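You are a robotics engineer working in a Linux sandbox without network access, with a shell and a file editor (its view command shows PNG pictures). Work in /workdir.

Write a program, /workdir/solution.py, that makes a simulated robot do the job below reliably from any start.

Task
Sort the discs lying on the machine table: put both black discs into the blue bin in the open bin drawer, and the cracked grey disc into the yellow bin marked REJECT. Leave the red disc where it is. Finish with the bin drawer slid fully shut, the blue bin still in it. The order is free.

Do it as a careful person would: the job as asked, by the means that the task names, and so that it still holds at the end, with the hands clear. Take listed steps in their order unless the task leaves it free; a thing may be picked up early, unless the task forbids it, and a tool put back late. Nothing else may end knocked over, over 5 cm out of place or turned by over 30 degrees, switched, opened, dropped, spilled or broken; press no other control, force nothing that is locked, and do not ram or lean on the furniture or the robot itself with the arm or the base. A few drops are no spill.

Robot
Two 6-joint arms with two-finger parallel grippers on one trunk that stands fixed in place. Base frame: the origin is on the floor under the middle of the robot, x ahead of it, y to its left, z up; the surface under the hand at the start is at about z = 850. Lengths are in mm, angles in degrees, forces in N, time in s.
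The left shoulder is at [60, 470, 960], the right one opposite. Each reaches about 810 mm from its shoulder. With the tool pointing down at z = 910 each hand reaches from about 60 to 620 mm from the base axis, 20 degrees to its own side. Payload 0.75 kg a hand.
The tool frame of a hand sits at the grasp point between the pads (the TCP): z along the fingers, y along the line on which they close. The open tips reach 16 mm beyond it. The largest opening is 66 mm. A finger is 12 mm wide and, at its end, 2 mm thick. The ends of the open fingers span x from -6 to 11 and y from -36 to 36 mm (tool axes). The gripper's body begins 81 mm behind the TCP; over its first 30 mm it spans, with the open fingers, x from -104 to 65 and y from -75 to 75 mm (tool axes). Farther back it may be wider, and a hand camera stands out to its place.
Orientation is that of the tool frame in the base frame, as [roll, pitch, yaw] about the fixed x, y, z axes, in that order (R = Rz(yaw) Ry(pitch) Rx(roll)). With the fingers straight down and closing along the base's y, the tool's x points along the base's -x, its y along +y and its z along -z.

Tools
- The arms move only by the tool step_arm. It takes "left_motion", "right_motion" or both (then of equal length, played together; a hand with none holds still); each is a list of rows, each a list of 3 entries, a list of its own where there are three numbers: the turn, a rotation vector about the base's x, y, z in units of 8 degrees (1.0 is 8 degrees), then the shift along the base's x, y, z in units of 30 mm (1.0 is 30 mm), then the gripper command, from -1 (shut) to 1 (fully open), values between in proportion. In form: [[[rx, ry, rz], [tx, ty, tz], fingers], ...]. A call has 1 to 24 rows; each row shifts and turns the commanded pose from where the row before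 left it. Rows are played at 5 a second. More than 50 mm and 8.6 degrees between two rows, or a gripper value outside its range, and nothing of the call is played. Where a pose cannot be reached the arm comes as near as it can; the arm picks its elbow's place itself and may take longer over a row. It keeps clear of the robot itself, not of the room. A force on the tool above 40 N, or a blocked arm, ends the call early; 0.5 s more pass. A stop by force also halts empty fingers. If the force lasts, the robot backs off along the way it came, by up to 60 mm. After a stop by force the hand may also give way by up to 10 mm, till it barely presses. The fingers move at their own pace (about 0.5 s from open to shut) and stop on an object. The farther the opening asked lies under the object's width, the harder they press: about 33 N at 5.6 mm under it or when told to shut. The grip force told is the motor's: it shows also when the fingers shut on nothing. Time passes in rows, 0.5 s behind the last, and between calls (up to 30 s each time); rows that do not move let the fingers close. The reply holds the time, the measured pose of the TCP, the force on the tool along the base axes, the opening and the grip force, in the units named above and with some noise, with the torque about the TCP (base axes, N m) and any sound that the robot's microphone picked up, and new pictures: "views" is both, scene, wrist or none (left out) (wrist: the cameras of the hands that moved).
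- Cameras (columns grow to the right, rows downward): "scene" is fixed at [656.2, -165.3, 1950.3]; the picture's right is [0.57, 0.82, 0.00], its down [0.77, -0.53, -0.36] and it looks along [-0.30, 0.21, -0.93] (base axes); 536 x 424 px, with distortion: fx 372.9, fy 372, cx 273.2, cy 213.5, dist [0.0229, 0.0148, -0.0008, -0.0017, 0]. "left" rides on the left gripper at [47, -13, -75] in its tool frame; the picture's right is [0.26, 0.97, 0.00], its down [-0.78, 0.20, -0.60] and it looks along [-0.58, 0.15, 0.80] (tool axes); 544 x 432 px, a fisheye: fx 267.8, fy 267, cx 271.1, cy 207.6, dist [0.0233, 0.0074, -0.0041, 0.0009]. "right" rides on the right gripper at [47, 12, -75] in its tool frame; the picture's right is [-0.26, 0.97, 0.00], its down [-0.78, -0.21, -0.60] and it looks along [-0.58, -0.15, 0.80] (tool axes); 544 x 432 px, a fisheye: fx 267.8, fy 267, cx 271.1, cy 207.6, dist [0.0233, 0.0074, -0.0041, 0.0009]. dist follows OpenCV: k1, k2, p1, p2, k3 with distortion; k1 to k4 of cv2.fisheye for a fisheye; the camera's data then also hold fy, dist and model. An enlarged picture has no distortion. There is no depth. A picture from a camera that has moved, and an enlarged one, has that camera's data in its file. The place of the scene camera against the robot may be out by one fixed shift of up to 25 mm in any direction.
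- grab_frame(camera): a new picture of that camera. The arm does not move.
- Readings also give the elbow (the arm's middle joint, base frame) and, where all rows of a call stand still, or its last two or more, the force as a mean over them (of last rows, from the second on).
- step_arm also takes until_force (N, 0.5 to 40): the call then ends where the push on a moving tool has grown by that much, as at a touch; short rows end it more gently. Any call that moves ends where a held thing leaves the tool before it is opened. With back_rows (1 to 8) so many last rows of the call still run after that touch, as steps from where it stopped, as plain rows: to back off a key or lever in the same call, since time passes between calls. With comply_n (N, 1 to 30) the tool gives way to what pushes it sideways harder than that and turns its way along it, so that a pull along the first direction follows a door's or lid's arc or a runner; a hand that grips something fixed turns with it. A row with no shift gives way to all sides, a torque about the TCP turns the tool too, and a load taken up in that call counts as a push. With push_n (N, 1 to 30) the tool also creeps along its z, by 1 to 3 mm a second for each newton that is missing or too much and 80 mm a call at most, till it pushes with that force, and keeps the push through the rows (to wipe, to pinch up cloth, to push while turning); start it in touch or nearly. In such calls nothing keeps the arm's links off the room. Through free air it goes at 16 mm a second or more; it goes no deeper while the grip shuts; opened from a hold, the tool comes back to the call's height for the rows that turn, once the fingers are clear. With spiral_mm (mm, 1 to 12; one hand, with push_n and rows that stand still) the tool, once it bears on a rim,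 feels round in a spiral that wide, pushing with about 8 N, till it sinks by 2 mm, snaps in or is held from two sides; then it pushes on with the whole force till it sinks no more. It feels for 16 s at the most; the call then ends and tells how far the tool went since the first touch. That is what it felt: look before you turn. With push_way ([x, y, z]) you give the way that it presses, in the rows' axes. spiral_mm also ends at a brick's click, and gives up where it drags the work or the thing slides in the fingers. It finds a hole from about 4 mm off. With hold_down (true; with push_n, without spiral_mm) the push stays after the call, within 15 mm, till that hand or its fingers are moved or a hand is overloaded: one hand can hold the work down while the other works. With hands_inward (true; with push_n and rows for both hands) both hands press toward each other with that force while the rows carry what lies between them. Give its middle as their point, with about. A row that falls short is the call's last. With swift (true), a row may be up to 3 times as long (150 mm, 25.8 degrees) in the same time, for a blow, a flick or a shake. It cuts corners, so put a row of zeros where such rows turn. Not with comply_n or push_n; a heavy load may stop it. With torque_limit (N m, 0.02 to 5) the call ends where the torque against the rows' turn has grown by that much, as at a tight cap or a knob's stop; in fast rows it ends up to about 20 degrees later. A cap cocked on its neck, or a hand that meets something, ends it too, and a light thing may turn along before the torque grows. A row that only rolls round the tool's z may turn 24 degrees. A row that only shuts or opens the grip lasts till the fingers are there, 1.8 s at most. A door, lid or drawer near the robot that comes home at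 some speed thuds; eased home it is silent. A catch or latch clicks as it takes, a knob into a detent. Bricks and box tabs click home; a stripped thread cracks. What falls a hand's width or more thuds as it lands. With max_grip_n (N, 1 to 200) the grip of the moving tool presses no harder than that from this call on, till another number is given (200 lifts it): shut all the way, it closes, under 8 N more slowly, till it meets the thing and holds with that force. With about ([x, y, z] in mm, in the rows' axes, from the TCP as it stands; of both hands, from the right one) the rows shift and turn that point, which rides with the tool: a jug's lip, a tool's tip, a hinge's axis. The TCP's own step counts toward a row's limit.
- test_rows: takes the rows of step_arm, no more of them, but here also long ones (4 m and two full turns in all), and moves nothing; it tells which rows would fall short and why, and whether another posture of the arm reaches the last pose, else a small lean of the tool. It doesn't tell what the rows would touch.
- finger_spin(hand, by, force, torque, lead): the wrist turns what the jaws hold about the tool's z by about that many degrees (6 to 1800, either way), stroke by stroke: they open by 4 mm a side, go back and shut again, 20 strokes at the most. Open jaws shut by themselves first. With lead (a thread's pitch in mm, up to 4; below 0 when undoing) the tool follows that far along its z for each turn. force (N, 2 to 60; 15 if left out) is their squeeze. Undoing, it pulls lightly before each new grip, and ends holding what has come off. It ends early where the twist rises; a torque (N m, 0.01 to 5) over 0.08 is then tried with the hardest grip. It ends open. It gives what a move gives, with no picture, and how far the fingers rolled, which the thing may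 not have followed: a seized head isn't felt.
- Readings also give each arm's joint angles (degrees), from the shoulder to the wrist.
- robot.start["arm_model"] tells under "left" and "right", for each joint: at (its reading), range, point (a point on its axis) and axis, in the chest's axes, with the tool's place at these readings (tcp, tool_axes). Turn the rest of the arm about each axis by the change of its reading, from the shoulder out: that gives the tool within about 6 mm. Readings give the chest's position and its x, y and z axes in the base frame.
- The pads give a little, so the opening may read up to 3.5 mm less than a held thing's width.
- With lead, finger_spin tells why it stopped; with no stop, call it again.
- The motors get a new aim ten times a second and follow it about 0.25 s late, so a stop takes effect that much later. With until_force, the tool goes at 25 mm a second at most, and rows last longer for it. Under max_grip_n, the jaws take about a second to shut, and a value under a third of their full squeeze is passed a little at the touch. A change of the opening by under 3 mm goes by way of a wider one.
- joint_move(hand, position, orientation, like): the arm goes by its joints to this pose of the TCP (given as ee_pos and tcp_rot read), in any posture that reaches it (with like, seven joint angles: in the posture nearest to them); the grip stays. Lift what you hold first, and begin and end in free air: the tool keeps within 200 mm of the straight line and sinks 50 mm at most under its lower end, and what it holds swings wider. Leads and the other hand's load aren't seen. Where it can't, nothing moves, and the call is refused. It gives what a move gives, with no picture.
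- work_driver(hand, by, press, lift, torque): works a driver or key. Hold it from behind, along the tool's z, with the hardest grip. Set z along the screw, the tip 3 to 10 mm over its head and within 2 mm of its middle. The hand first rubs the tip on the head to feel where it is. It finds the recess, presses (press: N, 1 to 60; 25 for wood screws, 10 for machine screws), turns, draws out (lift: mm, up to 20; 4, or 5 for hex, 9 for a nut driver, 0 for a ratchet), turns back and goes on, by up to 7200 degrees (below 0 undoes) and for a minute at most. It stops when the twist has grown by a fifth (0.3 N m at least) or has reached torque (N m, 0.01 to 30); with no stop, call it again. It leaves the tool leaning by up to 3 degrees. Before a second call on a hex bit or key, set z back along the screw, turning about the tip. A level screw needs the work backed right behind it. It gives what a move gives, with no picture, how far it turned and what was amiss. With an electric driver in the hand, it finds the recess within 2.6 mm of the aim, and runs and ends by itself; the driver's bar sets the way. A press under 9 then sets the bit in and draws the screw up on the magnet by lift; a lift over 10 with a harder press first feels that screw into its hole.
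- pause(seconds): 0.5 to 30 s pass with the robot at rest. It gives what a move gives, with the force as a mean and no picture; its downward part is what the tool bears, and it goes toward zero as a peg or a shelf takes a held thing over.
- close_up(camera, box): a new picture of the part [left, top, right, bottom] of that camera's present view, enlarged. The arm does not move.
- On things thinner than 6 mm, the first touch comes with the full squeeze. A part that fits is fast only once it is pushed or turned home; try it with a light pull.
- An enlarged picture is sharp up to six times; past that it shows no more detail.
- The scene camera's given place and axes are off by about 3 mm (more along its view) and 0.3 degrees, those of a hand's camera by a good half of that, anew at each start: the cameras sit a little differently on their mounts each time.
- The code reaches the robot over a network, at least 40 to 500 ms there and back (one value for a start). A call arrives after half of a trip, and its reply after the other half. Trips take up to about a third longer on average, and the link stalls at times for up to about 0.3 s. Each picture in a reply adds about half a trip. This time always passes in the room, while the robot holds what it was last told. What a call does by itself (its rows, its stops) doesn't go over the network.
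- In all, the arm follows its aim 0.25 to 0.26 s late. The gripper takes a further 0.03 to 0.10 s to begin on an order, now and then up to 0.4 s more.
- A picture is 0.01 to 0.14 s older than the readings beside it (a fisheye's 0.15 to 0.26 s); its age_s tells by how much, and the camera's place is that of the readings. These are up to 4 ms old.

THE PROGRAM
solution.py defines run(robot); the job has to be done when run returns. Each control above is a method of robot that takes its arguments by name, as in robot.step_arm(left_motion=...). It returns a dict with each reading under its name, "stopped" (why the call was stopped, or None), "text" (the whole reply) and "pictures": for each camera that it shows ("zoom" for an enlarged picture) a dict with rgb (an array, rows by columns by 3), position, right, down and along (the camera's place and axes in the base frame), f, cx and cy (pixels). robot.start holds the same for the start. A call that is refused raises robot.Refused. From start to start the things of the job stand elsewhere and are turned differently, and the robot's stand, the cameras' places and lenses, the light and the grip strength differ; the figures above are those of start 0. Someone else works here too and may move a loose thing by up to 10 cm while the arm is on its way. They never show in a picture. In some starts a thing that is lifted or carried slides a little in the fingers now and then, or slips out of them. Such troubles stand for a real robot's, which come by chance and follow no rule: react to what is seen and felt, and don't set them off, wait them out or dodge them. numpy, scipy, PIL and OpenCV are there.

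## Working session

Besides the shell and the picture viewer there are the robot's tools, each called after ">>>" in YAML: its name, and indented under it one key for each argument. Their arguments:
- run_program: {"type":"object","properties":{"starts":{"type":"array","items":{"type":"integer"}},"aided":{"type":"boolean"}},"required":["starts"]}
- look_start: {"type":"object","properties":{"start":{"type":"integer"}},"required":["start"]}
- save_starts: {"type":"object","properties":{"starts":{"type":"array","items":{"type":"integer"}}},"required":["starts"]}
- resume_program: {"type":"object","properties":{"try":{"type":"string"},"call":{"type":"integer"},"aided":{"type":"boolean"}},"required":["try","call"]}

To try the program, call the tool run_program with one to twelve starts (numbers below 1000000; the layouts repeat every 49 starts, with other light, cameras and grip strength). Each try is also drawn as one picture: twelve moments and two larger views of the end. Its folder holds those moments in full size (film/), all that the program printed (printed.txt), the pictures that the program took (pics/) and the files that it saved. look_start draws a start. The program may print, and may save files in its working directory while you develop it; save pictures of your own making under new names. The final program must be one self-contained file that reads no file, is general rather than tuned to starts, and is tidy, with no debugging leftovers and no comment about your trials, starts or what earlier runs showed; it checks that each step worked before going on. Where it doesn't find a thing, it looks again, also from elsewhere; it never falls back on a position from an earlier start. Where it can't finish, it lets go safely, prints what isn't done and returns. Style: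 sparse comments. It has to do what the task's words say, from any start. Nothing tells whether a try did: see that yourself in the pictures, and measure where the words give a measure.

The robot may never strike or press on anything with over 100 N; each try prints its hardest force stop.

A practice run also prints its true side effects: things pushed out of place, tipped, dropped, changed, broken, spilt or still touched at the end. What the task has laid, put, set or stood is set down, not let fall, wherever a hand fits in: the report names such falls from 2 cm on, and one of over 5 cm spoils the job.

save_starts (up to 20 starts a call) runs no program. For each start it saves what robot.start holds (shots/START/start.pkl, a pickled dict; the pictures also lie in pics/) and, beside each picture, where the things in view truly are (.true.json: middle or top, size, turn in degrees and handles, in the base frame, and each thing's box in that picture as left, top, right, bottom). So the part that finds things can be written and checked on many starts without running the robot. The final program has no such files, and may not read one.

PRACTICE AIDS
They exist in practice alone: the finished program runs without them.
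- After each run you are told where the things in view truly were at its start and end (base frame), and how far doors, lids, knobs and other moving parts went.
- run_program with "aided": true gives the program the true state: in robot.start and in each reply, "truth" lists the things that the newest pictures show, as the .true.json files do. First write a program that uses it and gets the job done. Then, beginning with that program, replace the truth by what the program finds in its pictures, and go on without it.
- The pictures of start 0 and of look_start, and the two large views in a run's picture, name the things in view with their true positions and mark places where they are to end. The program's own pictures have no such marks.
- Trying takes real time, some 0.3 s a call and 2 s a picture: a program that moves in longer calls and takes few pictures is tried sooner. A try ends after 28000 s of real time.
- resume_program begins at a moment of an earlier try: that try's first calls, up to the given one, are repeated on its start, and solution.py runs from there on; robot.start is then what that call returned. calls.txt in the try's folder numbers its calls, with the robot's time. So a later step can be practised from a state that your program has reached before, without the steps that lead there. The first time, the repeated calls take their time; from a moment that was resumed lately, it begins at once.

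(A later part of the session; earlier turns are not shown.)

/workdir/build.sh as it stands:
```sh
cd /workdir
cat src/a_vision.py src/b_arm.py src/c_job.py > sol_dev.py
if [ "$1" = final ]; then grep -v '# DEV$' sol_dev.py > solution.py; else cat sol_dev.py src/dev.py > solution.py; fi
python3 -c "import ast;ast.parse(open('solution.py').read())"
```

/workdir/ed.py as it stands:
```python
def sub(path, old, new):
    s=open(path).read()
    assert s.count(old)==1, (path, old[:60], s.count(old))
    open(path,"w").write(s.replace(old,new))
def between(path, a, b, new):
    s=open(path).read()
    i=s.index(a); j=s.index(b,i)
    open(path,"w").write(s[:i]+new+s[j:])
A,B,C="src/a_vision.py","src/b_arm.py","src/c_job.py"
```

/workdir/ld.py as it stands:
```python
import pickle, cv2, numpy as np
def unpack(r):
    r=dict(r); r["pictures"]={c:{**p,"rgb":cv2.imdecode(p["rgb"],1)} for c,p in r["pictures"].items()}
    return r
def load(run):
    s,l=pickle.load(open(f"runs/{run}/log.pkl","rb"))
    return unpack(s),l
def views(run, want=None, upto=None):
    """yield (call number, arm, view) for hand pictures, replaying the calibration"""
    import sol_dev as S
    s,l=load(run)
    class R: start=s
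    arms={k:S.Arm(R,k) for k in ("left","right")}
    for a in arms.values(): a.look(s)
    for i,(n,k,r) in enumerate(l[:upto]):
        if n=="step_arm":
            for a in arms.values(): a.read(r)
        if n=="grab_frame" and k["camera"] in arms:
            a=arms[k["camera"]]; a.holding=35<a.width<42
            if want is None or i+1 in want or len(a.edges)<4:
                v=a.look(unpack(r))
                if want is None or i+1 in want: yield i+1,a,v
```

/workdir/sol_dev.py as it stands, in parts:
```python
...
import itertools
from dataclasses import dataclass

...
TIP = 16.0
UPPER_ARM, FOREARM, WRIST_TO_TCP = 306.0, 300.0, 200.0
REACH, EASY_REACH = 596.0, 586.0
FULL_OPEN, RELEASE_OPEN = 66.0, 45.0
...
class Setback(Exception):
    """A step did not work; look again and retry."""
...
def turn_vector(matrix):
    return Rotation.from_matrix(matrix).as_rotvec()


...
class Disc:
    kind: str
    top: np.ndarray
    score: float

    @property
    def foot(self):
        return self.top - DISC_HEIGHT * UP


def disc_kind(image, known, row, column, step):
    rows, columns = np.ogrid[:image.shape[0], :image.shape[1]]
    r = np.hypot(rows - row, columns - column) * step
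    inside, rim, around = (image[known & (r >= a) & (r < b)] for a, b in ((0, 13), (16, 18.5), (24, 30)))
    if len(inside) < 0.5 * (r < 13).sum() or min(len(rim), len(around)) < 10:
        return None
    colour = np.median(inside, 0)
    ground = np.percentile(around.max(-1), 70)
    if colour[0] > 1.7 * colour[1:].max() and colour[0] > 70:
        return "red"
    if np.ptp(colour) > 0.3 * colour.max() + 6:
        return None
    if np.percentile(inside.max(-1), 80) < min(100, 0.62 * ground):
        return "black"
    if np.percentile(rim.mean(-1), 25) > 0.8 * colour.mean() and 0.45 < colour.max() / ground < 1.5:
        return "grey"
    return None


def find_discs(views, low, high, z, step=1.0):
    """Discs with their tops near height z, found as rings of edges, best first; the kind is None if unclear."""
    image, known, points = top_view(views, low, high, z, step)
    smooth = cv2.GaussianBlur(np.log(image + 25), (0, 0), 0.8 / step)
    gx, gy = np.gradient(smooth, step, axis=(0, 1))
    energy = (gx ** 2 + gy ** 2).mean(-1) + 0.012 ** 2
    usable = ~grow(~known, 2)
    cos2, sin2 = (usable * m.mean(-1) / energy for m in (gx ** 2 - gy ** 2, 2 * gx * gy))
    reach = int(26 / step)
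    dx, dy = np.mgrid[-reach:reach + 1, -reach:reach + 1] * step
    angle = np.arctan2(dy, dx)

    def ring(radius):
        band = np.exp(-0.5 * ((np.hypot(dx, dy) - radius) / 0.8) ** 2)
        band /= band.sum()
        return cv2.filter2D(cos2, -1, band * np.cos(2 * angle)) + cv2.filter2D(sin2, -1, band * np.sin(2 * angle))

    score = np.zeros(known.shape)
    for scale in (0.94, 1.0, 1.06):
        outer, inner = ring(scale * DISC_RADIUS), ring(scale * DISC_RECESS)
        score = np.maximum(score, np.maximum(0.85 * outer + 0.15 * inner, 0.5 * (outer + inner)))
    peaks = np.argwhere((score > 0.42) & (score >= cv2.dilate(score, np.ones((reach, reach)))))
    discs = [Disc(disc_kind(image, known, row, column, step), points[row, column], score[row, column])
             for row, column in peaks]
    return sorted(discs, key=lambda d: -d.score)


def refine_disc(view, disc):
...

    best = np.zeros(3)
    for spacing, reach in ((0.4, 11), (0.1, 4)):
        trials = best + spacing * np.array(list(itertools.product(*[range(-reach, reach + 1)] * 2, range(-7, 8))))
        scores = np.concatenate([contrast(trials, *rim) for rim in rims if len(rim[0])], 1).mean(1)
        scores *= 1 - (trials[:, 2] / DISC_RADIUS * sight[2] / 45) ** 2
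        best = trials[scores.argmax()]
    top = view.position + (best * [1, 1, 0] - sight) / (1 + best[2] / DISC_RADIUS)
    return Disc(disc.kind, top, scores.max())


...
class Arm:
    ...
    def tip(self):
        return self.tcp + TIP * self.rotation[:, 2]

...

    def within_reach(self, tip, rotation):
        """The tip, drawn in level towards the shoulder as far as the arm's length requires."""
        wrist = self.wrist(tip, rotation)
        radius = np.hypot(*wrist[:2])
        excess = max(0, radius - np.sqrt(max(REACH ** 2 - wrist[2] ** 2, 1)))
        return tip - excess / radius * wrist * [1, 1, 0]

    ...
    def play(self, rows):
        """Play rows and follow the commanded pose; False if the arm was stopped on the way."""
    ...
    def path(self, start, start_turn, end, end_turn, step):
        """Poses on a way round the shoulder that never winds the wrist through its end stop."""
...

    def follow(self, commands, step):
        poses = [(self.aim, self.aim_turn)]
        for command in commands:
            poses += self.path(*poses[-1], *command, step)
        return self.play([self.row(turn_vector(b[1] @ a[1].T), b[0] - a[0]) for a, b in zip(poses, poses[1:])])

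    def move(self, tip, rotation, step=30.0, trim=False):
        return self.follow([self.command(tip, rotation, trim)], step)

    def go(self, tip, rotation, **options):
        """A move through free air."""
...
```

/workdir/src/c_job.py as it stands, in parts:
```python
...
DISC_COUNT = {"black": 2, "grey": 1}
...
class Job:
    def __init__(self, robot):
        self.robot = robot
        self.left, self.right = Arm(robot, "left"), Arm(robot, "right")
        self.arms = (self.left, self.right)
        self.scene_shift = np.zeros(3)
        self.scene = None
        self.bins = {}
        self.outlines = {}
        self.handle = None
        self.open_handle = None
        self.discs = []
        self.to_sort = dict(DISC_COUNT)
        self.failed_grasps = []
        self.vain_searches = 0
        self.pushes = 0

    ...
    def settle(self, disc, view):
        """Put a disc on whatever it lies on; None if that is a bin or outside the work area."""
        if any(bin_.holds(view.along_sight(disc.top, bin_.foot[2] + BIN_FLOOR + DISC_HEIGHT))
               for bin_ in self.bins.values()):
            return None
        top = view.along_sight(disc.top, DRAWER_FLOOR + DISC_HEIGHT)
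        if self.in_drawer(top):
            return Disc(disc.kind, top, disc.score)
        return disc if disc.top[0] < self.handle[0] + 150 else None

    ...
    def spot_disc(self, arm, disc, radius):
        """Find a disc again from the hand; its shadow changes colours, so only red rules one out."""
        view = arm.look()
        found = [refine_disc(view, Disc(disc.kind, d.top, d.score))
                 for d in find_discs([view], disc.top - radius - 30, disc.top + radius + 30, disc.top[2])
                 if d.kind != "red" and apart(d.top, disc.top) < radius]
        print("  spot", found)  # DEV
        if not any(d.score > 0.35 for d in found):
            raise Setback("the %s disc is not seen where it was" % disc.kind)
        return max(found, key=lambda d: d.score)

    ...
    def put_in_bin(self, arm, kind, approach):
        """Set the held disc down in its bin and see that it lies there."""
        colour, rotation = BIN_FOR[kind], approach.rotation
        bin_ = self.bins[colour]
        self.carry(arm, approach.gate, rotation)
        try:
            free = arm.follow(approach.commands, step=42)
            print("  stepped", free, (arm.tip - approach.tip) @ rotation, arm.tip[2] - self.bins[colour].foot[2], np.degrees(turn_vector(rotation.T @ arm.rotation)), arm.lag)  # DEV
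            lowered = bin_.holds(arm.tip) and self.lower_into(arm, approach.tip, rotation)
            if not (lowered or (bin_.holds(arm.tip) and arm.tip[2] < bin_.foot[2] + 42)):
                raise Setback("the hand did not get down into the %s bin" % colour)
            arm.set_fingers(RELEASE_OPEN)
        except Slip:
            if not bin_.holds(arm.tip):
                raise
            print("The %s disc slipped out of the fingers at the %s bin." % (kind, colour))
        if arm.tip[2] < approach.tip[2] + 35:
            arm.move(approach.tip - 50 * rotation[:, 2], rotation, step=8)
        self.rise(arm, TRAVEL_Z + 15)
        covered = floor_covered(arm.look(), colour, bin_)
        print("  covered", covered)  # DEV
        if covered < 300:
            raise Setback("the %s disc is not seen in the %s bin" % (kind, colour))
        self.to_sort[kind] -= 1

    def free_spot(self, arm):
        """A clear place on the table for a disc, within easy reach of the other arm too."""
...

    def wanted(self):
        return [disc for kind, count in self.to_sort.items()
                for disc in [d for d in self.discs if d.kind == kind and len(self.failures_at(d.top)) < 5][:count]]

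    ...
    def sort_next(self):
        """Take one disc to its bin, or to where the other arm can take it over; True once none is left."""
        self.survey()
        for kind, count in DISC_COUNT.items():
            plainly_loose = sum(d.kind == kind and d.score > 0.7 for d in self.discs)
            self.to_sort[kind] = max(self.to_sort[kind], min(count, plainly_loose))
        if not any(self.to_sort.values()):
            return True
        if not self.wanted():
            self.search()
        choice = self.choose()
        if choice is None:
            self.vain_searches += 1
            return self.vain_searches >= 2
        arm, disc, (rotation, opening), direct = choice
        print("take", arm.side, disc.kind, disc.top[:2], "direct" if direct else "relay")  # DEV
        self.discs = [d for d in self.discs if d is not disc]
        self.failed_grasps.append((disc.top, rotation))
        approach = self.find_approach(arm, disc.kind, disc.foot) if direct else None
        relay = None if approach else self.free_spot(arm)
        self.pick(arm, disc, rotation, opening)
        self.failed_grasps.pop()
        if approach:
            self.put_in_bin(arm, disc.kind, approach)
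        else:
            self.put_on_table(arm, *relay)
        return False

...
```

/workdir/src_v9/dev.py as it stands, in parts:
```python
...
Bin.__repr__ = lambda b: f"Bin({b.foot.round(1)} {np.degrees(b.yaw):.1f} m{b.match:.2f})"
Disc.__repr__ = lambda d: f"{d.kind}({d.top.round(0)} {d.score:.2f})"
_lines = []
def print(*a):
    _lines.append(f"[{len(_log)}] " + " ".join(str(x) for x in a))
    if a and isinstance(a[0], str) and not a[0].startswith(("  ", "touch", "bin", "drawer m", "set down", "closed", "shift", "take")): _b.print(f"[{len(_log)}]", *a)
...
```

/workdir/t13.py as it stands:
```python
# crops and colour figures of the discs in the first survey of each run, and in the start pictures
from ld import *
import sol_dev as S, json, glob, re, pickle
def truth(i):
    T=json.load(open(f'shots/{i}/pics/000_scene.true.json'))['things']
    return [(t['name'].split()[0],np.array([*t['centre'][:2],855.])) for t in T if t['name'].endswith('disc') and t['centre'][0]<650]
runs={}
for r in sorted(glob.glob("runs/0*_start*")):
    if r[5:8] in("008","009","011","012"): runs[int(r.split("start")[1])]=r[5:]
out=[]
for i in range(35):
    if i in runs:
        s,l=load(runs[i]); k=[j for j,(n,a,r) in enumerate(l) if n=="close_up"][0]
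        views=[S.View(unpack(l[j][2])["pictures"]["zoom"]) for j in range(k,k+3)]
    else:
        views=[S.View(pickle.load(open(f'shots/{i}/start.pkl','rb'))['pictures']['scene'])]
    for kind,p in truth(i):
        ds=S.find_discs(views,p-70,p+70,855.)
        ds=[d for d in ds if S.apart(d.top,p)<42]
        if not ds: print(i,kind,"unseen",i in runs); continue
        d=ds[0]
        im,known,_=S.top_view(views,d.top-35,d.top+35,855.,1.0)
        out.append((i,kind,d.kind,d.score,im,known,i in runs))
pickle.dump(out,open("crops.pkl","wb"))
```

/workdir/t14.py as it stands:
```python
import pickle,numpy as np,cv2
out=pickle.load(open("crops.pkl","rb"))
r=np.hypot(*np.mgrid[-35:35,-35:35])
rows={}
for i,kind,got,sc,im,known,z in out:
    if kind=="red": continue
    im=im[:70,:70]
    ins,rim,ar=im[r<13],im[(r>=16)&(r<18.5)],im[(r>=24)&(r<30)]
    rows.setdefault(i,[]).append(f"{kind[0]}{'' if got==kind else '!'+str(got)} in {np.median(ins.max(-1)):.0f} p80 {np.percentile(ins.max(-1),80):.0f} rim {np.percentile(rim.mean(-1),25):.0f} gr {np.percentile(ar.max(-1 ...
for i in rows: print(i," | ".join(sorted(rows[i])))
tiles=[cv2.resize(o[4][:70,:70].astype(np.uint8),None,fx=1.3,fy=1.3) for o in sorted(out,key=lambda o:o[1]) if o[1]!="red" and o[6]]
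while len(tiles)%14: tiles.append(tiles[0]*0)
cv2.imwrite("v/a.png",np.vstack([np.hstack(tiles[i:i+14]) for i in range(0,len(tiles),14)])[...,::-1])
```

```bash
cd /workdir && cat > t16.py <<'EOF'
import glob
from ld import *
from scipy.spatial.transform import Rotation as Ro
top=[]
for run in sorted(glob.glob("runs/00[6-9]_*")+glob.glob("runs/01[12]_*")):
    try: s,l=load(run[5:])
    except Exception: continue
    aim={k:np.array(s[k+"_ee_pos"]) for k in("left","right")}
    rot={k:Ro.from_euler("xyz",s[k+"_tcp_rot"],degrees=True) for k in aim}
    for i,(n,k,r) in enumerate(l):
        if n!="step_arm": continue
        side="left" if "left_motion" in k else "right"
        sh=np.add(s["chest position"],s["arm_model"][side]["point"][1]); st=[]
        for a,b,_ in k[side+"_motion"]:
            aim[side]=aim[side]+30*np.array(b); rot[side]=Ro.from_rotvec(np.radians(a)*8)*rot[side]
            st.append(np.linalg.norm(aim[side]-200*rot[side].as_matrix()[:,2]-sh))
        p=np.array(r[side+"_ee_pos"]); R=Ro.from_euler("xyz",r[side+"_tcp_rot"],degrees=True)
        short=[(q,r[q]) for q in r if "out of reach" in q]
        if short: print(run,i+1,np.round(st,1),"actual",round(np.linalg.norm(p-200*R.as_matrix()[:,2]-sh),1),short)
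        else: top.append((round(max(st),1),run[5:],i+1,r["stopped"] is not None))
        if r["stopped"] or short or np.linalg.norm(aim[side]-p)>60: aim[side]=p; rot[side]=R
print(sorted(top)[-25:])
print(l[147][2]["text"][:900] if 0 else "")
s,l=load("012_start10"); print(l[147][2]["text"][:1200])
EOF
python3 t16.py
```

```text
runs/006_start0 921 [339.3 346.6 354.  361.3] actual 355.1 [('left hand out of reach, approached as far as the arm can', 'row 4 (row 4: joint 4 at its end (1 is at the shoulder); short by 6.0 mm and 1.0 degrees)')]
runs/006_start0 922 [362.6 370.2 377.7 385.3] actual 364.9 [('left hand out of reach, approached as far as the arm can', 'row 2 (row 2: joint 4 at its end (1 is at the shoulder); short by 6.0 mm and 1.0 degrees)')]
runs/012_start10 148 [590.2 593.3 596.9 601.1 605.7] actual 605.5 [('left hand out of reach, approached as far as the arm can', 'row 5 (row 5: the arm is stretched; short by 9.0 mm and 1.0 degrees)')]
[(np.float64(602.3), '012_start14', 71, False), (np.float64(603.0), '011_start4', 86, False), (np.float64(603.1), '012_start13', 28, False), (np.float64(603.1), '012_start13', 29, False), (np.float64(603.4), '009_start7', 105, False), (np.float64(603.4), '009_start7', 106, False), (np.float64(603.4), '012_start10', 100, False), (np.float64(603.4), '012_start10', 101, False), (np.float64(603.5), '009_start7', 149, False), (np.float64(603.5), '009_start7', 150, False), (np.float64(603.5), '012_start15', 42, False), (np.float64(603.6), '009_start7', 137, False), (np.float64(603.6), '009_start7', 138, False), (np.float64(603.9), '012_start13', 75, False), (np.float64(603.9), '012_start13', 76, False), (np.float64(604.2), '012_start15', 40, False), (np.float64(604.4), '011_start4', 83, False), (np.float64(604.4), '011_start4', 84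, False), (np.float64(604.4), '011_start4', 127, False), (np.float64(604.4), '011_start4', 128, False), (np.float64(604.4), '012_start19', 38, False), (np.float64(604.7), '011_start4', 71, False), (np.float64(604.7), '011_start4', 72, False), (np.float64(604.7), '011_start4', 92, False), (np.float64(605.1), '012_start15', 39, False)]

clock: 241.1
left_ee_pos: [626.8, 346.5, 996.5]
left_tcp_rot: [173.7, 0.9, 89.3]
left_ft_force: [2.8, -1.9, -1.3]
left_moment: [0.07, -0.11, 0.08]
left_gripper_width: 44.9
left_finger_force: 0.1
left_joint angles: [12.4, 54.8, 0.0, 13.6, -0.5, 105.3, -78.4]
left_elbow: [331.2, 409.7, 1082.8]
left hand out of reach, approached as far as the arm can: row 5 (row 5: the arm is stretched; short by 9.0 mm and 1.0 degrees)
right_ee_pos: [185.0, -685.6, 1102.1]
right_tcp_rot: [180.0, -2.0, 115.8]
right_ft_force: [0.9, -0.6, 0.2]
right_moment: [0.01, -0.05, 0.02]
right_gripper_width: 44.6
right_finger_force: 0.1
right_joint angles: [-60.1, -19.0, 0.0, 101.6, 0.2, 99.4, 4.1]
right_elbow: [41.5, -435.5, 1265.1]
left joints allow a turn about the tool's z of: [90.0, -250.0]
chest position: [-0.0, 0.1, 960.2]
chest axes: [[1.0, 0.0, 0.0], [0.0, 1.0, 0.0], [0.0, 0.0, 1.0]]
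```

```bash
cd /workdir && python3 - <<'EOF'
from ed import *
sub(A,"REACH, EASY_REACH = 596.0, 586.0","EASY_REACH, REACH, FULL_REACH = 586.0, 596.0, 602.0")
sub(A,'''    score: float

    @property''','''    score: float
    shade: float = 0.0

    @property''')
between(A,"def disc_kind(","def find_discs(",'''def judge_disc(image, known, row, column, step):
    """A disc's kind (None if unclear) and its shade: its brightness against the ground around it."""
    rows, columns = np.ogrid[:image.shape[0], :image.shape[1]]
    r = np.hypot(rows - row, columns - column) * step
    inside, rim, around = (image[known & (r >= a) & (r < b)] for a, b in ((0, 13), (16, 18.5), (24, 30)))
    if len(inside) < 0.5 * (r < 13).sum() or min(len(rim), len(around)) < 10:
        return None, 0.0
    colour = np.median(inside, 0)
    shade = colour.max() / max(1, np.percentile(around.max(-1), 70))
    if colour[0] > 1.7 * colour[1:].max() and colour[0] > 70:
        return "red", shade
    if np.ptp(colour) > 0.3 * colour.max() + 6:
        return None, shade
    if shade < 0.44:
        return "black", shade
    return ("grey" if np.percentile(rim.mean(-1), 25) > 0.65 * colour.mean() and shade < 1.5 else None), shade


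''')
between(A,"    discs = [Disc(disc_kind(","    return sorted(discs",'''    discs = []
    for row, column in peaks:
        kind, shade = judge_disc(image, known, row, column, step)
        discs.append(Disc(kind, points[row, column], score[row, column], shade))
''')
sub(A,"from dataclasses import dataclass","from dataclasses import dataclass, replace")
sub(A,"    return Disc(disc.kind, top, scores.max())","    return replace(disc, top=top, score=scores.max())")
sub(C,"            return Disc(disc.kind, top, disc.score)\n","            return replace(disc, top=top)\n")
sub(C,"Disc(disc.kind, d.top, d.score))","replace(d, kind=disc.kind))")
sub(C,'''    def wanted(self):
''','''    def take_stock(self):
        """Tell discs of a middling shade apart by elimination, and count in any that lie about after all."""
        plain = sorted((d for d in self.discs if d.kind != "red"), key=lambda d: d.shade)
        expected = ["black"] * self.to_sort["black"] + ["grey"] * self.to_sort["grey"]
        if len(plain) == len(expected):
            for disc, kind in zip(plain, expected):
                if 0.36 < disc.shade < 0.6:
                    disc.kind = kind
        for kind, count in DISC_COUNT.items():
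            seen = sum(d.kind == kind and d.score > 0.7 for d in plain)
            self.to_sort[kind] = max(self.to_sort[kind], min(count, seen))

    def wanted(self):
''')
between(C,"        for kind, count in DISC_COUNT.items():\n            plainly_loose","        if not any(self.to_sort","        self.take_stock()\n")

sub(B,'''    def within_reach(self, tip, rotation):''','''    def within_reach(self, tip, rotation, reach=REACH):''')
sub(B,"max(REACH ** 2 - wrist","max(reach ** 2 - wrist")
between(B,"    def follow(","    def move(",'''    def follow(self, commands, step):
        """Pass through commanded poses in one go, by rows of at most step."""
        poses = [(self.aim, self.aim_turn)]
        for command in commands:
            for aim, aim_turn in self.path(*poses[-1], *command, step):
                ahead = TIP * aim_turn[:, 2]
                poses.append((self.within_reach(aim + ahead, aim_turn, FULL_REACH) - ahead, aim_turn))
        return self.play([self.row(turn_vector(b[1] @ a[1].T), b[0] - a[0]) for a, b in zip(poses, poses[1:])])

''')
sub(C,'''        if arm.tip[2] < approach.tip[2] + 35:
''','''        self.to_sort[kind] -= 1
        if arm.tip[2] < approach.tip[2] + 35:
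''')
sub(C,'''            raise Setback("the %s disc is not seen in the %s bin" % (kind, colour))
        self.to_sort[kind] -= 1
''','''            self.to_sort[kind] += 1
            raise Setback("the %s disc is not seen in the %s bin" % (kind, colour))
''')
sub("src/dev.py",'{d.score:.2f})"','{d.score:.2f} s{d.shade:.2f})"')
EOF
bash build.sh; python3 t13.py; python3 t14.py | grep '!'
```

```text
(no output)
```

>>> run_program:
  starts: [21,23,24,25,27,28,29,31,32,34]

```text
start 21: the program ran to its end; ended at 349 s after 244 calls; force stops 0; side effects: none; picture: runs/013_start21/film.png
truly, at the start (base frame, mm): black disc middle [491.0, -46.0, 852.0], turned -29.0 degrees; blue bin middle [663.0, 337.0, 902.0], turned -90.0 degrees; black disc middle [443.0, 196.0, 852.0], turned 79.0 degrees; grey disc middle [408.0, -109.0, 852.0], turned 40.0 degrees; parts bin middle [451.0, -229.0, 889.0], turned -2.0 degrees; bin drawer middle [649.0, 200.0, 884.0], slid to 170.0 (shut 0.0, open 170.0); red disc middle [415.0, 400.0, 852.0], turned -90.0 degrees
truly, at the end (base frame, mm): black disc middle [833.0, 350.0, 872.0], turned -81.0 degrees; blue bin middle [834.0, 337.0, 902.0], turned -90.0 degrees; black disc middle [840.0, 336.0, 867.0], turned -7.0 degrees; grey disc middle [449.0, -228.0, 855.0], turned 130.0 degrees; parts bin middle [451.0, -229.0, 889.0], turned -2.0 degrees; bin drawer middle [819.0, 200.0, 884.0], slid to -0.0 (shut 0.0, open 170.0)
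truly, parts that move: bin drawer slides from 0 (shut) to 170 (open) mm: 170 at the start, 0 to 170 on the way, -0 at the end; top machine drawer slides from 0 (shut) to 360 (open) mm: 0 at the start, 0 to 0 on the way, 0 at the end; suction pen button slides from 0 (shut) to 3 (open) mm: -0 at the start, -0 to -0 on the way, -0 at the end; upper locking lever turns from 0 (shut) to 42 (open) degrees: -0 at the start, -0 to -0 on the way, -0 at the end; lower locking lever turns from 0 (shut) to 36 (open) degrees: 0 at the start, 0 to 0 on the way, 0 at the end
[244] Done: the discs are sorted and the drawer is shut.

start 23: the program ran to its end; ended at 414 s after 273 calls; force stops 0; side effects: none; picture: runs/013_start23/film.png
truly, at the start (base frame, mm): black disc middle [404.0, 44.0, 852.0], turned 141.0 degrees; blue bin middle [663.0, 337.0, 902.0], turned -90.0 degrees; black disc middle [350.0, 296.0, 852.0], turned -52.0 degrees; grey disc middle [467.0, 36.0, 852.0], turned 80.0 degrees; parts bin middle [462.0, -196.0, 889.0], turned -162.0 degrees; bin drawer middle [649.0, 200.0, 884.0], slid to 170.0 (shut 0.0, open 170.0); red disc middle [441.0, 400.0, 852.0], turned -90.0 degrees
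truly, at the end (base frame, mm): black disc middle [834.0, 348.0, 872.0], turned 70.0 degrees; blue bin middle [834.0, 337.0, 902.0], turned -90.0 degrees; black disc middle [841.0, 341.0, 867.0], turned -127.0 degrees; grey disc middle [377.0, -259.0, 855.0], turned 45.0 degrees; parts bin middle [391.0, -261.0, 889.0], turned -164.0 degrees; bin drawer middle [819.0, 200.0, 884.0], slid to -0.0 (shut 0.0, open 170.0)
truly, parts that move: bin drawer slides from 0 (shut) to 170 (open) mm: 170 at the start, 0 to 170 on the way, -0 at the end; top machine drawer slides from 0 (shut) to 360 (open) mm: 0 at the start, 0 to 0 on the way, 0 at the end; suction pen button slides from 0 (shut) to 3 (open) mm: -0 at the start, -0 to -0 on the way, -0 at the end; upper locking lever turns from 0 (shut) to 42 (open) degrees: -0 at the start, -0 to -0 on the way, -0 at the end; lower locking lever turns from 0 (shut) to 36 (open) degrees: 0 at the start, 0 to 0 on the way, 0 at the end; first cupboard door turns from 0 (shut) to 110 (open) degrees: 0 at the start, 0 to 0 on the way, 0 at the end; second cupboard door turns from 0 (shut) to 110 (open) degrees: 0 at the start, 0 to 0 on the way, 0 at the end; parts scale tare button slides from 0 (shut) to 2 (open) mm: -0 at the start, -0 to -0 on the way, -0 at the end
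[162] Looking again: the yellow bin has been moved
[273] Done: the discs are sorted and the drawer is shut.

start 24: the program ran to its end; ended at 502 s after 284 calls; force stops 2, the hardest at 40 N; side effects: none; picture: runs/013_start24/film.png
truly, at the start (base frame, mm): black disc middle [273.0, 188.0, 852.0], turned -164.0 degrees; blue bin middle [663.0, 337.0, 902.0], turned -90.0 degrees; black disc middle [473.0, 387.0, 852.0], turned -172.0 degrees; grey disc middle [370.0, -26.0, 852.0], turned -11.0 degrees; parts bin middle [368.0, -151.0, 889.0], turned 150.0 degrees; bin drawer middle [649.0, 200.0, 884.0], slid to 170.0 (shut 0.0, open 170.0); red disc middle [362.0, 489.0, 852.0], turned -90.0 degrees
truly, at the end (base frame, mm): black disc middle [835.0, 341.0, 867.0], turned 128.0 degrees; blue bin middle [828.0, 338.0, 902.0], turned -90.0 degrees; black disc middle [828.0, 340.0, 872.0], turned 110.0 degrees; grey disc middle [355.0, -249.0, 855.0], turned -92.0 degrees; parts bin middle [362.0, -252.0, 889.0], turned 152.0 degrees; bin drawer middle [819.0, 200.0, 884.0], slid to -0.0 (shut 0.0, open 170.0); red disc middle [362.0, 489.0, 852.0], turned -90.0 degrees
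truly, parts that move: bin drawer slides from 0 (shut) to 170 (open) mm: 170 at the start, 0 to 170 on the way, -0 at the end; suction pen button slides from 0 (shut) to 3 (open) mm: -0 at the start, -0 to -0 on the way, -0 at the end; top machine drawer slides from 0 (shut) to 360 (open) mm: 0 at the start, 0 to 0 on the way, 0 at the end; upper locking lever turns from 0 (shut) to 42 (open) degrees: -0 at the start, -0 to -0 on the way, -0 at the end; lower locking lever turns from 0 (shut) to 36 (open) degrees: 0 at the start, 0 to 0 on the way, 0 at the end; second cupboard door turns from 0 (shut) to 110 (open) degrees: 0 at the start, 0 to 0 on the way, 0 at the end
[41] STOP stopped in row 2 (right hand): the force on the tool passed its limit at 40 N (the readings are from after the stop); the commanded pose is now the me
[41] Looking again: the right arm was stopped on its way
[177] SHORT row 9 (row 9: the arm is stretched; short by 6.0 mm and 1.0 degrees)
[177] Looking again: the right arm was stopped on its way
[274] STOP stopped in row 1 (left hand): the force on the tool passed its limit at 40 N (the readings are from after the stop); the commanded pose is now the mea
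[284] Done: the discs are sorted and the drawer is shut.

start 25: the program ran to its end; ended at 397 s after 258 calls; force stops 1, the hardest at 40 N; side effects: none; picture: runs/013_start25/film.png
truly, at the start (base frame, mm): black disc middle [493.0, -53.0, 852.0], turned 38.0 degrees; blue bin middle [663.0, 287.0, 902.0], turned -90.0 degrees; black disc middle [435.0, 81.0, 852.0], turned 27.0 degrees; grey disc middle [397.0, -60.0, 852.0], turned 73.0 degrees; parts bin middle [484.0, -312.0, 889.0], turned -121.0 degrees; bin drawer middle [649.0, 150.0, 884.0], slid to 170.0 (shut 0.0, open 170.0); red disc middle [466.0, 350.0, 852.0], turned -90.0 degrees
truly, at the end (base frame, mm): black disc middle [845.0, 294.0, 872.0], turned -19.0 degrees; blue bin middle [833.0, 287.0, 902.0], turned -90.0 degrees; black disc middle [841.0, 289.0, 867.0], turned -49.0 degrees; grey disc middle [476.0, -315.0, 855.0], turned 110.0 degrees; parts bin middle [482.0, -312.0, 889.0], turned -121.0 degrees; bin drawer middle [819.0, 150.0, 884.0], slid to -0.0 (shut 0.0, open 170.0)
truly, parts that move: bin drawer slides from 0 (shut) to 170 (open) mm: 170 at the start, 0 to 170 on the way, -0 at the end; top machine drawer slides from 0 (shut) to 360 (open) mm: 0 at the start, 0 to 0 on the way, 0 at the end; suction pen button slides from 0 (shut) to 3 (open) mm: -0 at the start, -0 to -0 on the way, -0 at the end; upper locking lever turns from 0 (shut) to 42 (open) degrees: -0 at the start, -0 to -0 on the way, -0 at the end; lower locking lever turns from 0 (shut) to 36 (open) degrees: 0 at the start, 0 to 0 on the way, 0 at the end
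[248] STOP stopped in row 1 (left hand): the force on the tool passed its limit at 40 N (the readings are from after the stop); the commanded pose is now the mea
[258] Done: the discs are sorted and the drawer is shut.

start 27: the program ran to its end; ended at 385 s after 238 calls; force stops 1, the hardest at 40 N; side effects: none; picture: runs/013_start27/film.png
truly, at the start (base frame, mm): black disc middle [352.0, 143.0, 852.0], turned 66.0 degrees; blue bin middle [664.0, 337.0, 902.0], turned -90.0 degrees; black disc middle [473.0, 171.0, 852.0], turned 172.0 degrees; grey disc middle [439.0, -36.0, 852.0], turned -31.0 degrees; parts bin middle [571.0, -200.0, 889.0], turned -90.0 degrees; bin drawer middle [649.0, 200.0, 884.0], slid to 170.0 (shut 0.0, open 170.0); red disc middle [452.0, 400.0, 852.0], turned -90.0 degrees
truly, at the end (base frame, mm): black disc middle [835.0, 340.0, 867.0], turned -6.0 degrees; blue bin middle [829.0, 337.0, 902.0], turned -90.0 degrees; black disc middle [829.0, 345.0, 872.0], turned 88.0 degrees; grey disc middle [574.0, -209.0, 855.0], turned 41.0 degrees; parts bin middle [571.0, -200.0, 889.0], turned -90.0 degrees; bin drawer middle [819.0, 200.0, 884.0], slid to -0.0 (shut 0.0, open 170.0)
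truly, parts that move: bin drawer slides from 0 (shut) to 170 (open) mm: 170 at the start, 0 to 170 on the way, -0 at the end; suction pen button slides from 0 (shut) to 3 (open) mm: -0 at the start, -0 to -0 on the way, -0 at the end; top machine drawer slides from 0 (shut) to 360 (open) mm: 0 at the start, 0 to 0 on the way, 0 at the end; upper locking lever turns from 0 (shut) to 42 (open) degrees: -0 at the start, -0 to -0 on the way, -0 at the end; lower locking lever turns from 0 (shut) to 36 (open) degrees: 0 at the start, 0 to 0 on the way, 0 at the end
[228] STOP stopped in row 1 (left hand): the force on the tool passed its limit at 40 N (the readings are from after the stop); the commanded pose is now the mea
[238] Done: the discs are sorted and the drawer is shut.

start 28: the program ran to its end; ended at 385 s after 257 calls; force stops 2, the hardest at 40 N; side effects: none; picture: runs/013_start28/film.png
truly, at the start (base frame, mm): black disc middle [313.0, 36.0, 852.0], turned -91.0 degrees; blue bin middle [663.0, 337.0, 902.0], turned -90.0 degrees; black disc middle [346.0, -27.0, 852.0], turned 161.0 degrees; grey disc middle [318.0, -347.0, 852.0], turned 123.0 degrees; parts bin middle [458.0, -402.0, 889.0], turned 128.0 degrees; bin drawer middle [649.0, 200.0, 884.0], slid to 170.0 (shut 0.0, open 170.0); red disc middle [362.0, 231.0, 852.0], turned -90.0 degrees
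truly, at the end (base frame, mm): black disc middle [841.0, 335.0, 867.0], turned -155.0 degrees; blue bin middle [834.0, 337.0, 902.0], turned -90.0 degrees; black disc middle [834.0, 341.0, 872.0], turned 98.0 degrees; grey disc middle [456.0, -399.0, 855.0], turned 78.0 degrees; parts bin middle [458.0, -402.0, 889.0], turned 128.0 degrees; bin drawer middle [819.0, 200.0, 884.0], slid to -0.0 (shut 0.0, open 170.0)
truly, parts that move: bin drawer slides from 0 (shut) to 170 (open) mm: 170 at the start, 0 to 170 on the way, -0 at the end; top machine drawer slides from 0 (shut) to 360 (open) mm: 0 at the start, 0 to 0 on the way, 0 at the end; suction pen button slides from 0 (shut) to 3 (open) mm: -0 at the start, -0 to -0 on the way, -0 at the end; upper locking lever turns from 0 (shut) to 42 (open) degrees: -0 at the start, -0 to -0 on the way, -0 at the end; lower locking lever turns from 0 (shut) to 36 (open) degrees: 0 at the start, 0 to 0 on the way, 0 at the end
[59] STOP stopped in row 1 (right hand): the force on the tool passed its limit at 40 N (the readings are from after the stop); the commanded pose is now the me
[247] STOP stopped in row 1 (left hand): the force on the tool passed its limit at 40 N (the readings are from after the stop); the commanded pose is now the mea
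[257] Done: the discs are sorted and the drawer is shut.

start 29: the program ran to its end; ended at 340 s after 231 calls; force stops 0; side effects: none; picture: runs/013_start29/film.png
truly, at the start (base frame, mm): black disc middle [296.0, -21.0, 852.0], turned 172.0 degrees; blue bin middle [663.0, 337.0, 902.0], turned -90.0 degrees; black disc middle [255.0, 142.0, 852.0], turned 118.0 degrees; grey disc middle [437.0, -203.0, 852.0], turned -56.0 degrees; parts bin middle [456.0, -342.0, 889.0], turned 48.0 degrees; bin drawer middle [649.0, 200.0, 884.0], slid to 170.0 (shut 0.0, open 170.0); red disc middle [362.0, 354.0, 852.0], turned -90.0 degrees
truly, at the end (base frame, mm): black disc middle [829.0, 337.0, 872.0], turned 113.0 degrees; blue bin middle [828.0, 337.0, 902.0], turned -90.0 degrees; black disc middle [836.0, 337.0, 867.0], turned 53.0 degrees; grey disc middle [455.0, -347.0, 855.0], turned -56.0 degrees; parts bin middle [456.0, -342.0, 889.0], turned 48.0 degrees; bin drawer middle [819.0, 200.0, 884.0], slid to -0.0 (shut 0.0, open 170.0)
truly, parts that move: bin drawer slides from 0 (shut) to 170 (open) mm: 170 at the start, 0 to 170 on the way, -0 at the end; top machine drawer slides from 0 (shut) to 360 (open) mm: 0 at the start, 0 to 0 on the way, 0 at the end; suction pen button slides from 0 (shut) to 3 (open) mm: -0 at the start, -0 to -0 on the way, -0 at the end; upper locking lever turns from 0 (shut) to 42 (open) degrees: -0 at the start, -0 to -0 on the way, -0 at the end; lower locking lever turns from 0 (shut) to 36 (open) degrees: 0 at the start, 0 to 0 on the way, 0 at the end; second cupboard door turns from 0 (shut) to 110 (open) degrees: 0 at the start, 0 to 0 on the way, 0 at the end
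[231] Done: the discs are sorted and the drawer is shut.

start 31: the program ran to its end; ended at 423 s after 251 calls; force stops 1, the hardest at 40 N; side effects: none; picture: runs/013_start31/film.png
truly, at the start (base frame, mm): black disc middle [299.0, 86.0, 852.0], turned 171.0 degrees; blue bin middle [663.0, 337.0, 902.0], turned -90.0 degrees; black disc middle [454.0, 213.0, 852.0], turned 162.0 degrees; grey disc middle [400.0, 76.0, 852.0], turned -110.0 degrees; parts bin middle [387.0, -229.0, 889.0], turned 115.0 degrees; bin drawer middle [649.0, 200.0, 884.0], slid to 170.0 (shut 0.0, open 170.0); red disc middle [362.0, 454.0, 852.0], turned -90.0 degrees
truly, at the end (base frame, mm): black disc middle [833.0, 339.0, 867.0], turned 110.0 degrees; blue bin middle [828.0, 337.0, 902.0], turned -90.0 degrees; black disc middle [829.0, 346.0, 872.0], turned 74.0 degrees; grey disc middle [393.0, -234.0, 855.0], turned -53.0 degrees; parts bin middle [388.0, -227.0, 889.0], turned 115.0 degrees; bin drawer middle [819.0, 200.0, 884.0], slid to -0.0 (shut 0.0, open 170.0); red disc middle [362.0, 454.0, 852.0], turned -90.0 degrees
truly, parts that move: bin drawer slides from 0 (shut) to 170 (open) mm: 170 at the start, 0 to 170 on the way, -0 at the end; top machine drawer slides from 0 (shut) to 360 (open) mm: 0 at the start, 0 to 0 on the way, 0 at the end; suction pen button slides from 0 (shut) to 3 (open) mm: -0 at the start, -0 to -0 on the way, -0 at the end; upper locking lever turns from 0 (shut) to 42 (open) degrees: -0 at the start, -0 to -0 on the way, -0 at the end; lower locking lever turns from 0 (shut) to 36 (open) degrees: 0 at the start, 0 to 0 on the way, 0 at the end; second cupboard door turns from 0 (shut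) to 110 (open) degrees: 0 at the start, 0 to 0 on the way, 0 at the end
[241] STOP stopped in row 1 (left hand): the force on the tool passed its limit at 40 N (the readings are from after the stop); the commanded pose is now the mea
[251] Done: the discs are sorted and the drawer is shut.

start 32: the program ran to its end; ended at 389 s after 239 calls; force stops 2, the hardest at 40 N; side effects: none; picture: runs/013_start32/film.png
truly, at the start (base frame, mm): black disc middle [455.0, 228.0, 852.0], turned 10.0 degrees; blue bin middle [713.0, 337.0, 902.0], turned -90.0 degrees; black disc middle [473.0, 332.0, 852.0], turned -169.0 degrees; grey disc middle [509.0, -13.0, 852.0], turned 102.0 degrees; parts bin middle [452.0, -236.0, 889.0], turned 149.0 degrees; bin drawer middle [699.0, 200.0, 884.0], slid to 170.0 (shut 0.0, open 170.0); red disc middle [412.0, 444.0, 852.0], turned -90.0 degrees
truly, at the end (base frame, mm): black disc middle [891.0, 345.0, 867.0], turned -68.0 degrees; blue bin middle [878.0, 339.0, 902.0], turned -90.0 degrees; black disc middle [892.0, 340.0, 872.0], turned 104.0 degrees; grey disc middle [441.0, -232.0, 855.0], turned 41.0 degrees; parts bin middle [453.0, -236.0, 889.0], turned 149.0 degrees; bin drawer middle [869.0, 200.0, 884.0], slid to -0.0 (shut 0.0, open 170.0); red disc middle [412.0, 444.0, 852.0], turned -90.0 degrees
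truly, parts that move: bin drawer slides from 0 (shut) to 170 (open) mm: 170 at the start, 0 to 170 on the way, -0 at the end; top machine drawer slides from 0 (shut) to 360 (open) mm: 0 at the start, 0 to 0 on the way, 0 at the end; suction pen button slides from 0 (shut) to 3 (open) mm: -0 at the start, -0 to -0 on the way, -0 at the end; upper locking lever turns from 0 (shut) to 42 (open) degrees: -0 at the start, -0 to -0 on the way, -0 at the end; lower locking lever turns from 0 (shut) to 36 (open) degrees: 0 at the start, 0 to 0 on the way, 0 at the end
[133] STOP stopped in row 6 (left hand): the force on the tool passed its limit at 40 N (the readings are from after the stop); the commanded pose is now the mea
[229] STOP stopped in row 1 (left hand): the force on the tool passed its limit at 40 N (the readings are from after the stop); the commanded pose is now the mea
[239] Done: the discs are sorted and the drawer is shut.

start 34: the program ran to its end; ended at 354 s after 239 calls; force stops 0; side effects: none; picture: runs/013_start34/film.png
truly, at the start (base frame, mm): black disc middle [368.0, 152.0, 852.0], turned -63.0 degrees; blue bin middle [664.0, 337.0, 902.0], turned -90.0 degrees; black disc middle [467.0, 195.0, 852.0], turned -171.0 degrees; grey disc middle [436.0, -63.0, 852.0], turned -21.0 degrees; parts bin middle [465.0, -309.0, 889.0], turned 25.0 degrees; bin drawer middle [649.0, 200.0, 884.0], slid to 170.0 (shut 0.0, open 170.0); red disc middle [362.0, 339.0, 852.0], turned -90.0 degrees
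truly, at the end (base frame, mm): black disc middle [839.0, 338.0, 867.0], turned -137.0 degrees; blue bin middle [834.0, 337.0, 902.0], turned -90.0 degrees; black disc middle [833.0, 352.0, 872.0], turned 105.0 degrees; grey disc middle [459.0, -320.0, 855.0], turned -13.0 degrees; parts bin middle [464.0, -311.0, 889.0], turned 25.0 degrees; bin drawer middle [819.0, 200.0, 884.0], slid to -0.0 (shut 0.0, open 170.0)
truly, parts that move: bin drawer slides from 0 (shut) to 170 (open) mm: 170 at the start, 0 to 170 on the way, -0 at the end; suction pen button slides from 0 (shut) to 3 (open) mm: -0 at the start, -0 to -0 on the way, -0 at the end; top machine drawer slides from 0 (shut) to 360 (open) mm: 0 at the start, 0 to 0 on the way, 0 at the end; upper locking lever turns from 0 (shut) to 42 (open) degrees: -0 at the start, -0 to -0 on the way, -0 at the end; lower locking lever turns from 0 (shut) to 36 (open) degrees: 0 at the start, 0 to 0 on the way, 0 at the end
[239] Done: the discs are sorted and the drawer is shut.
```

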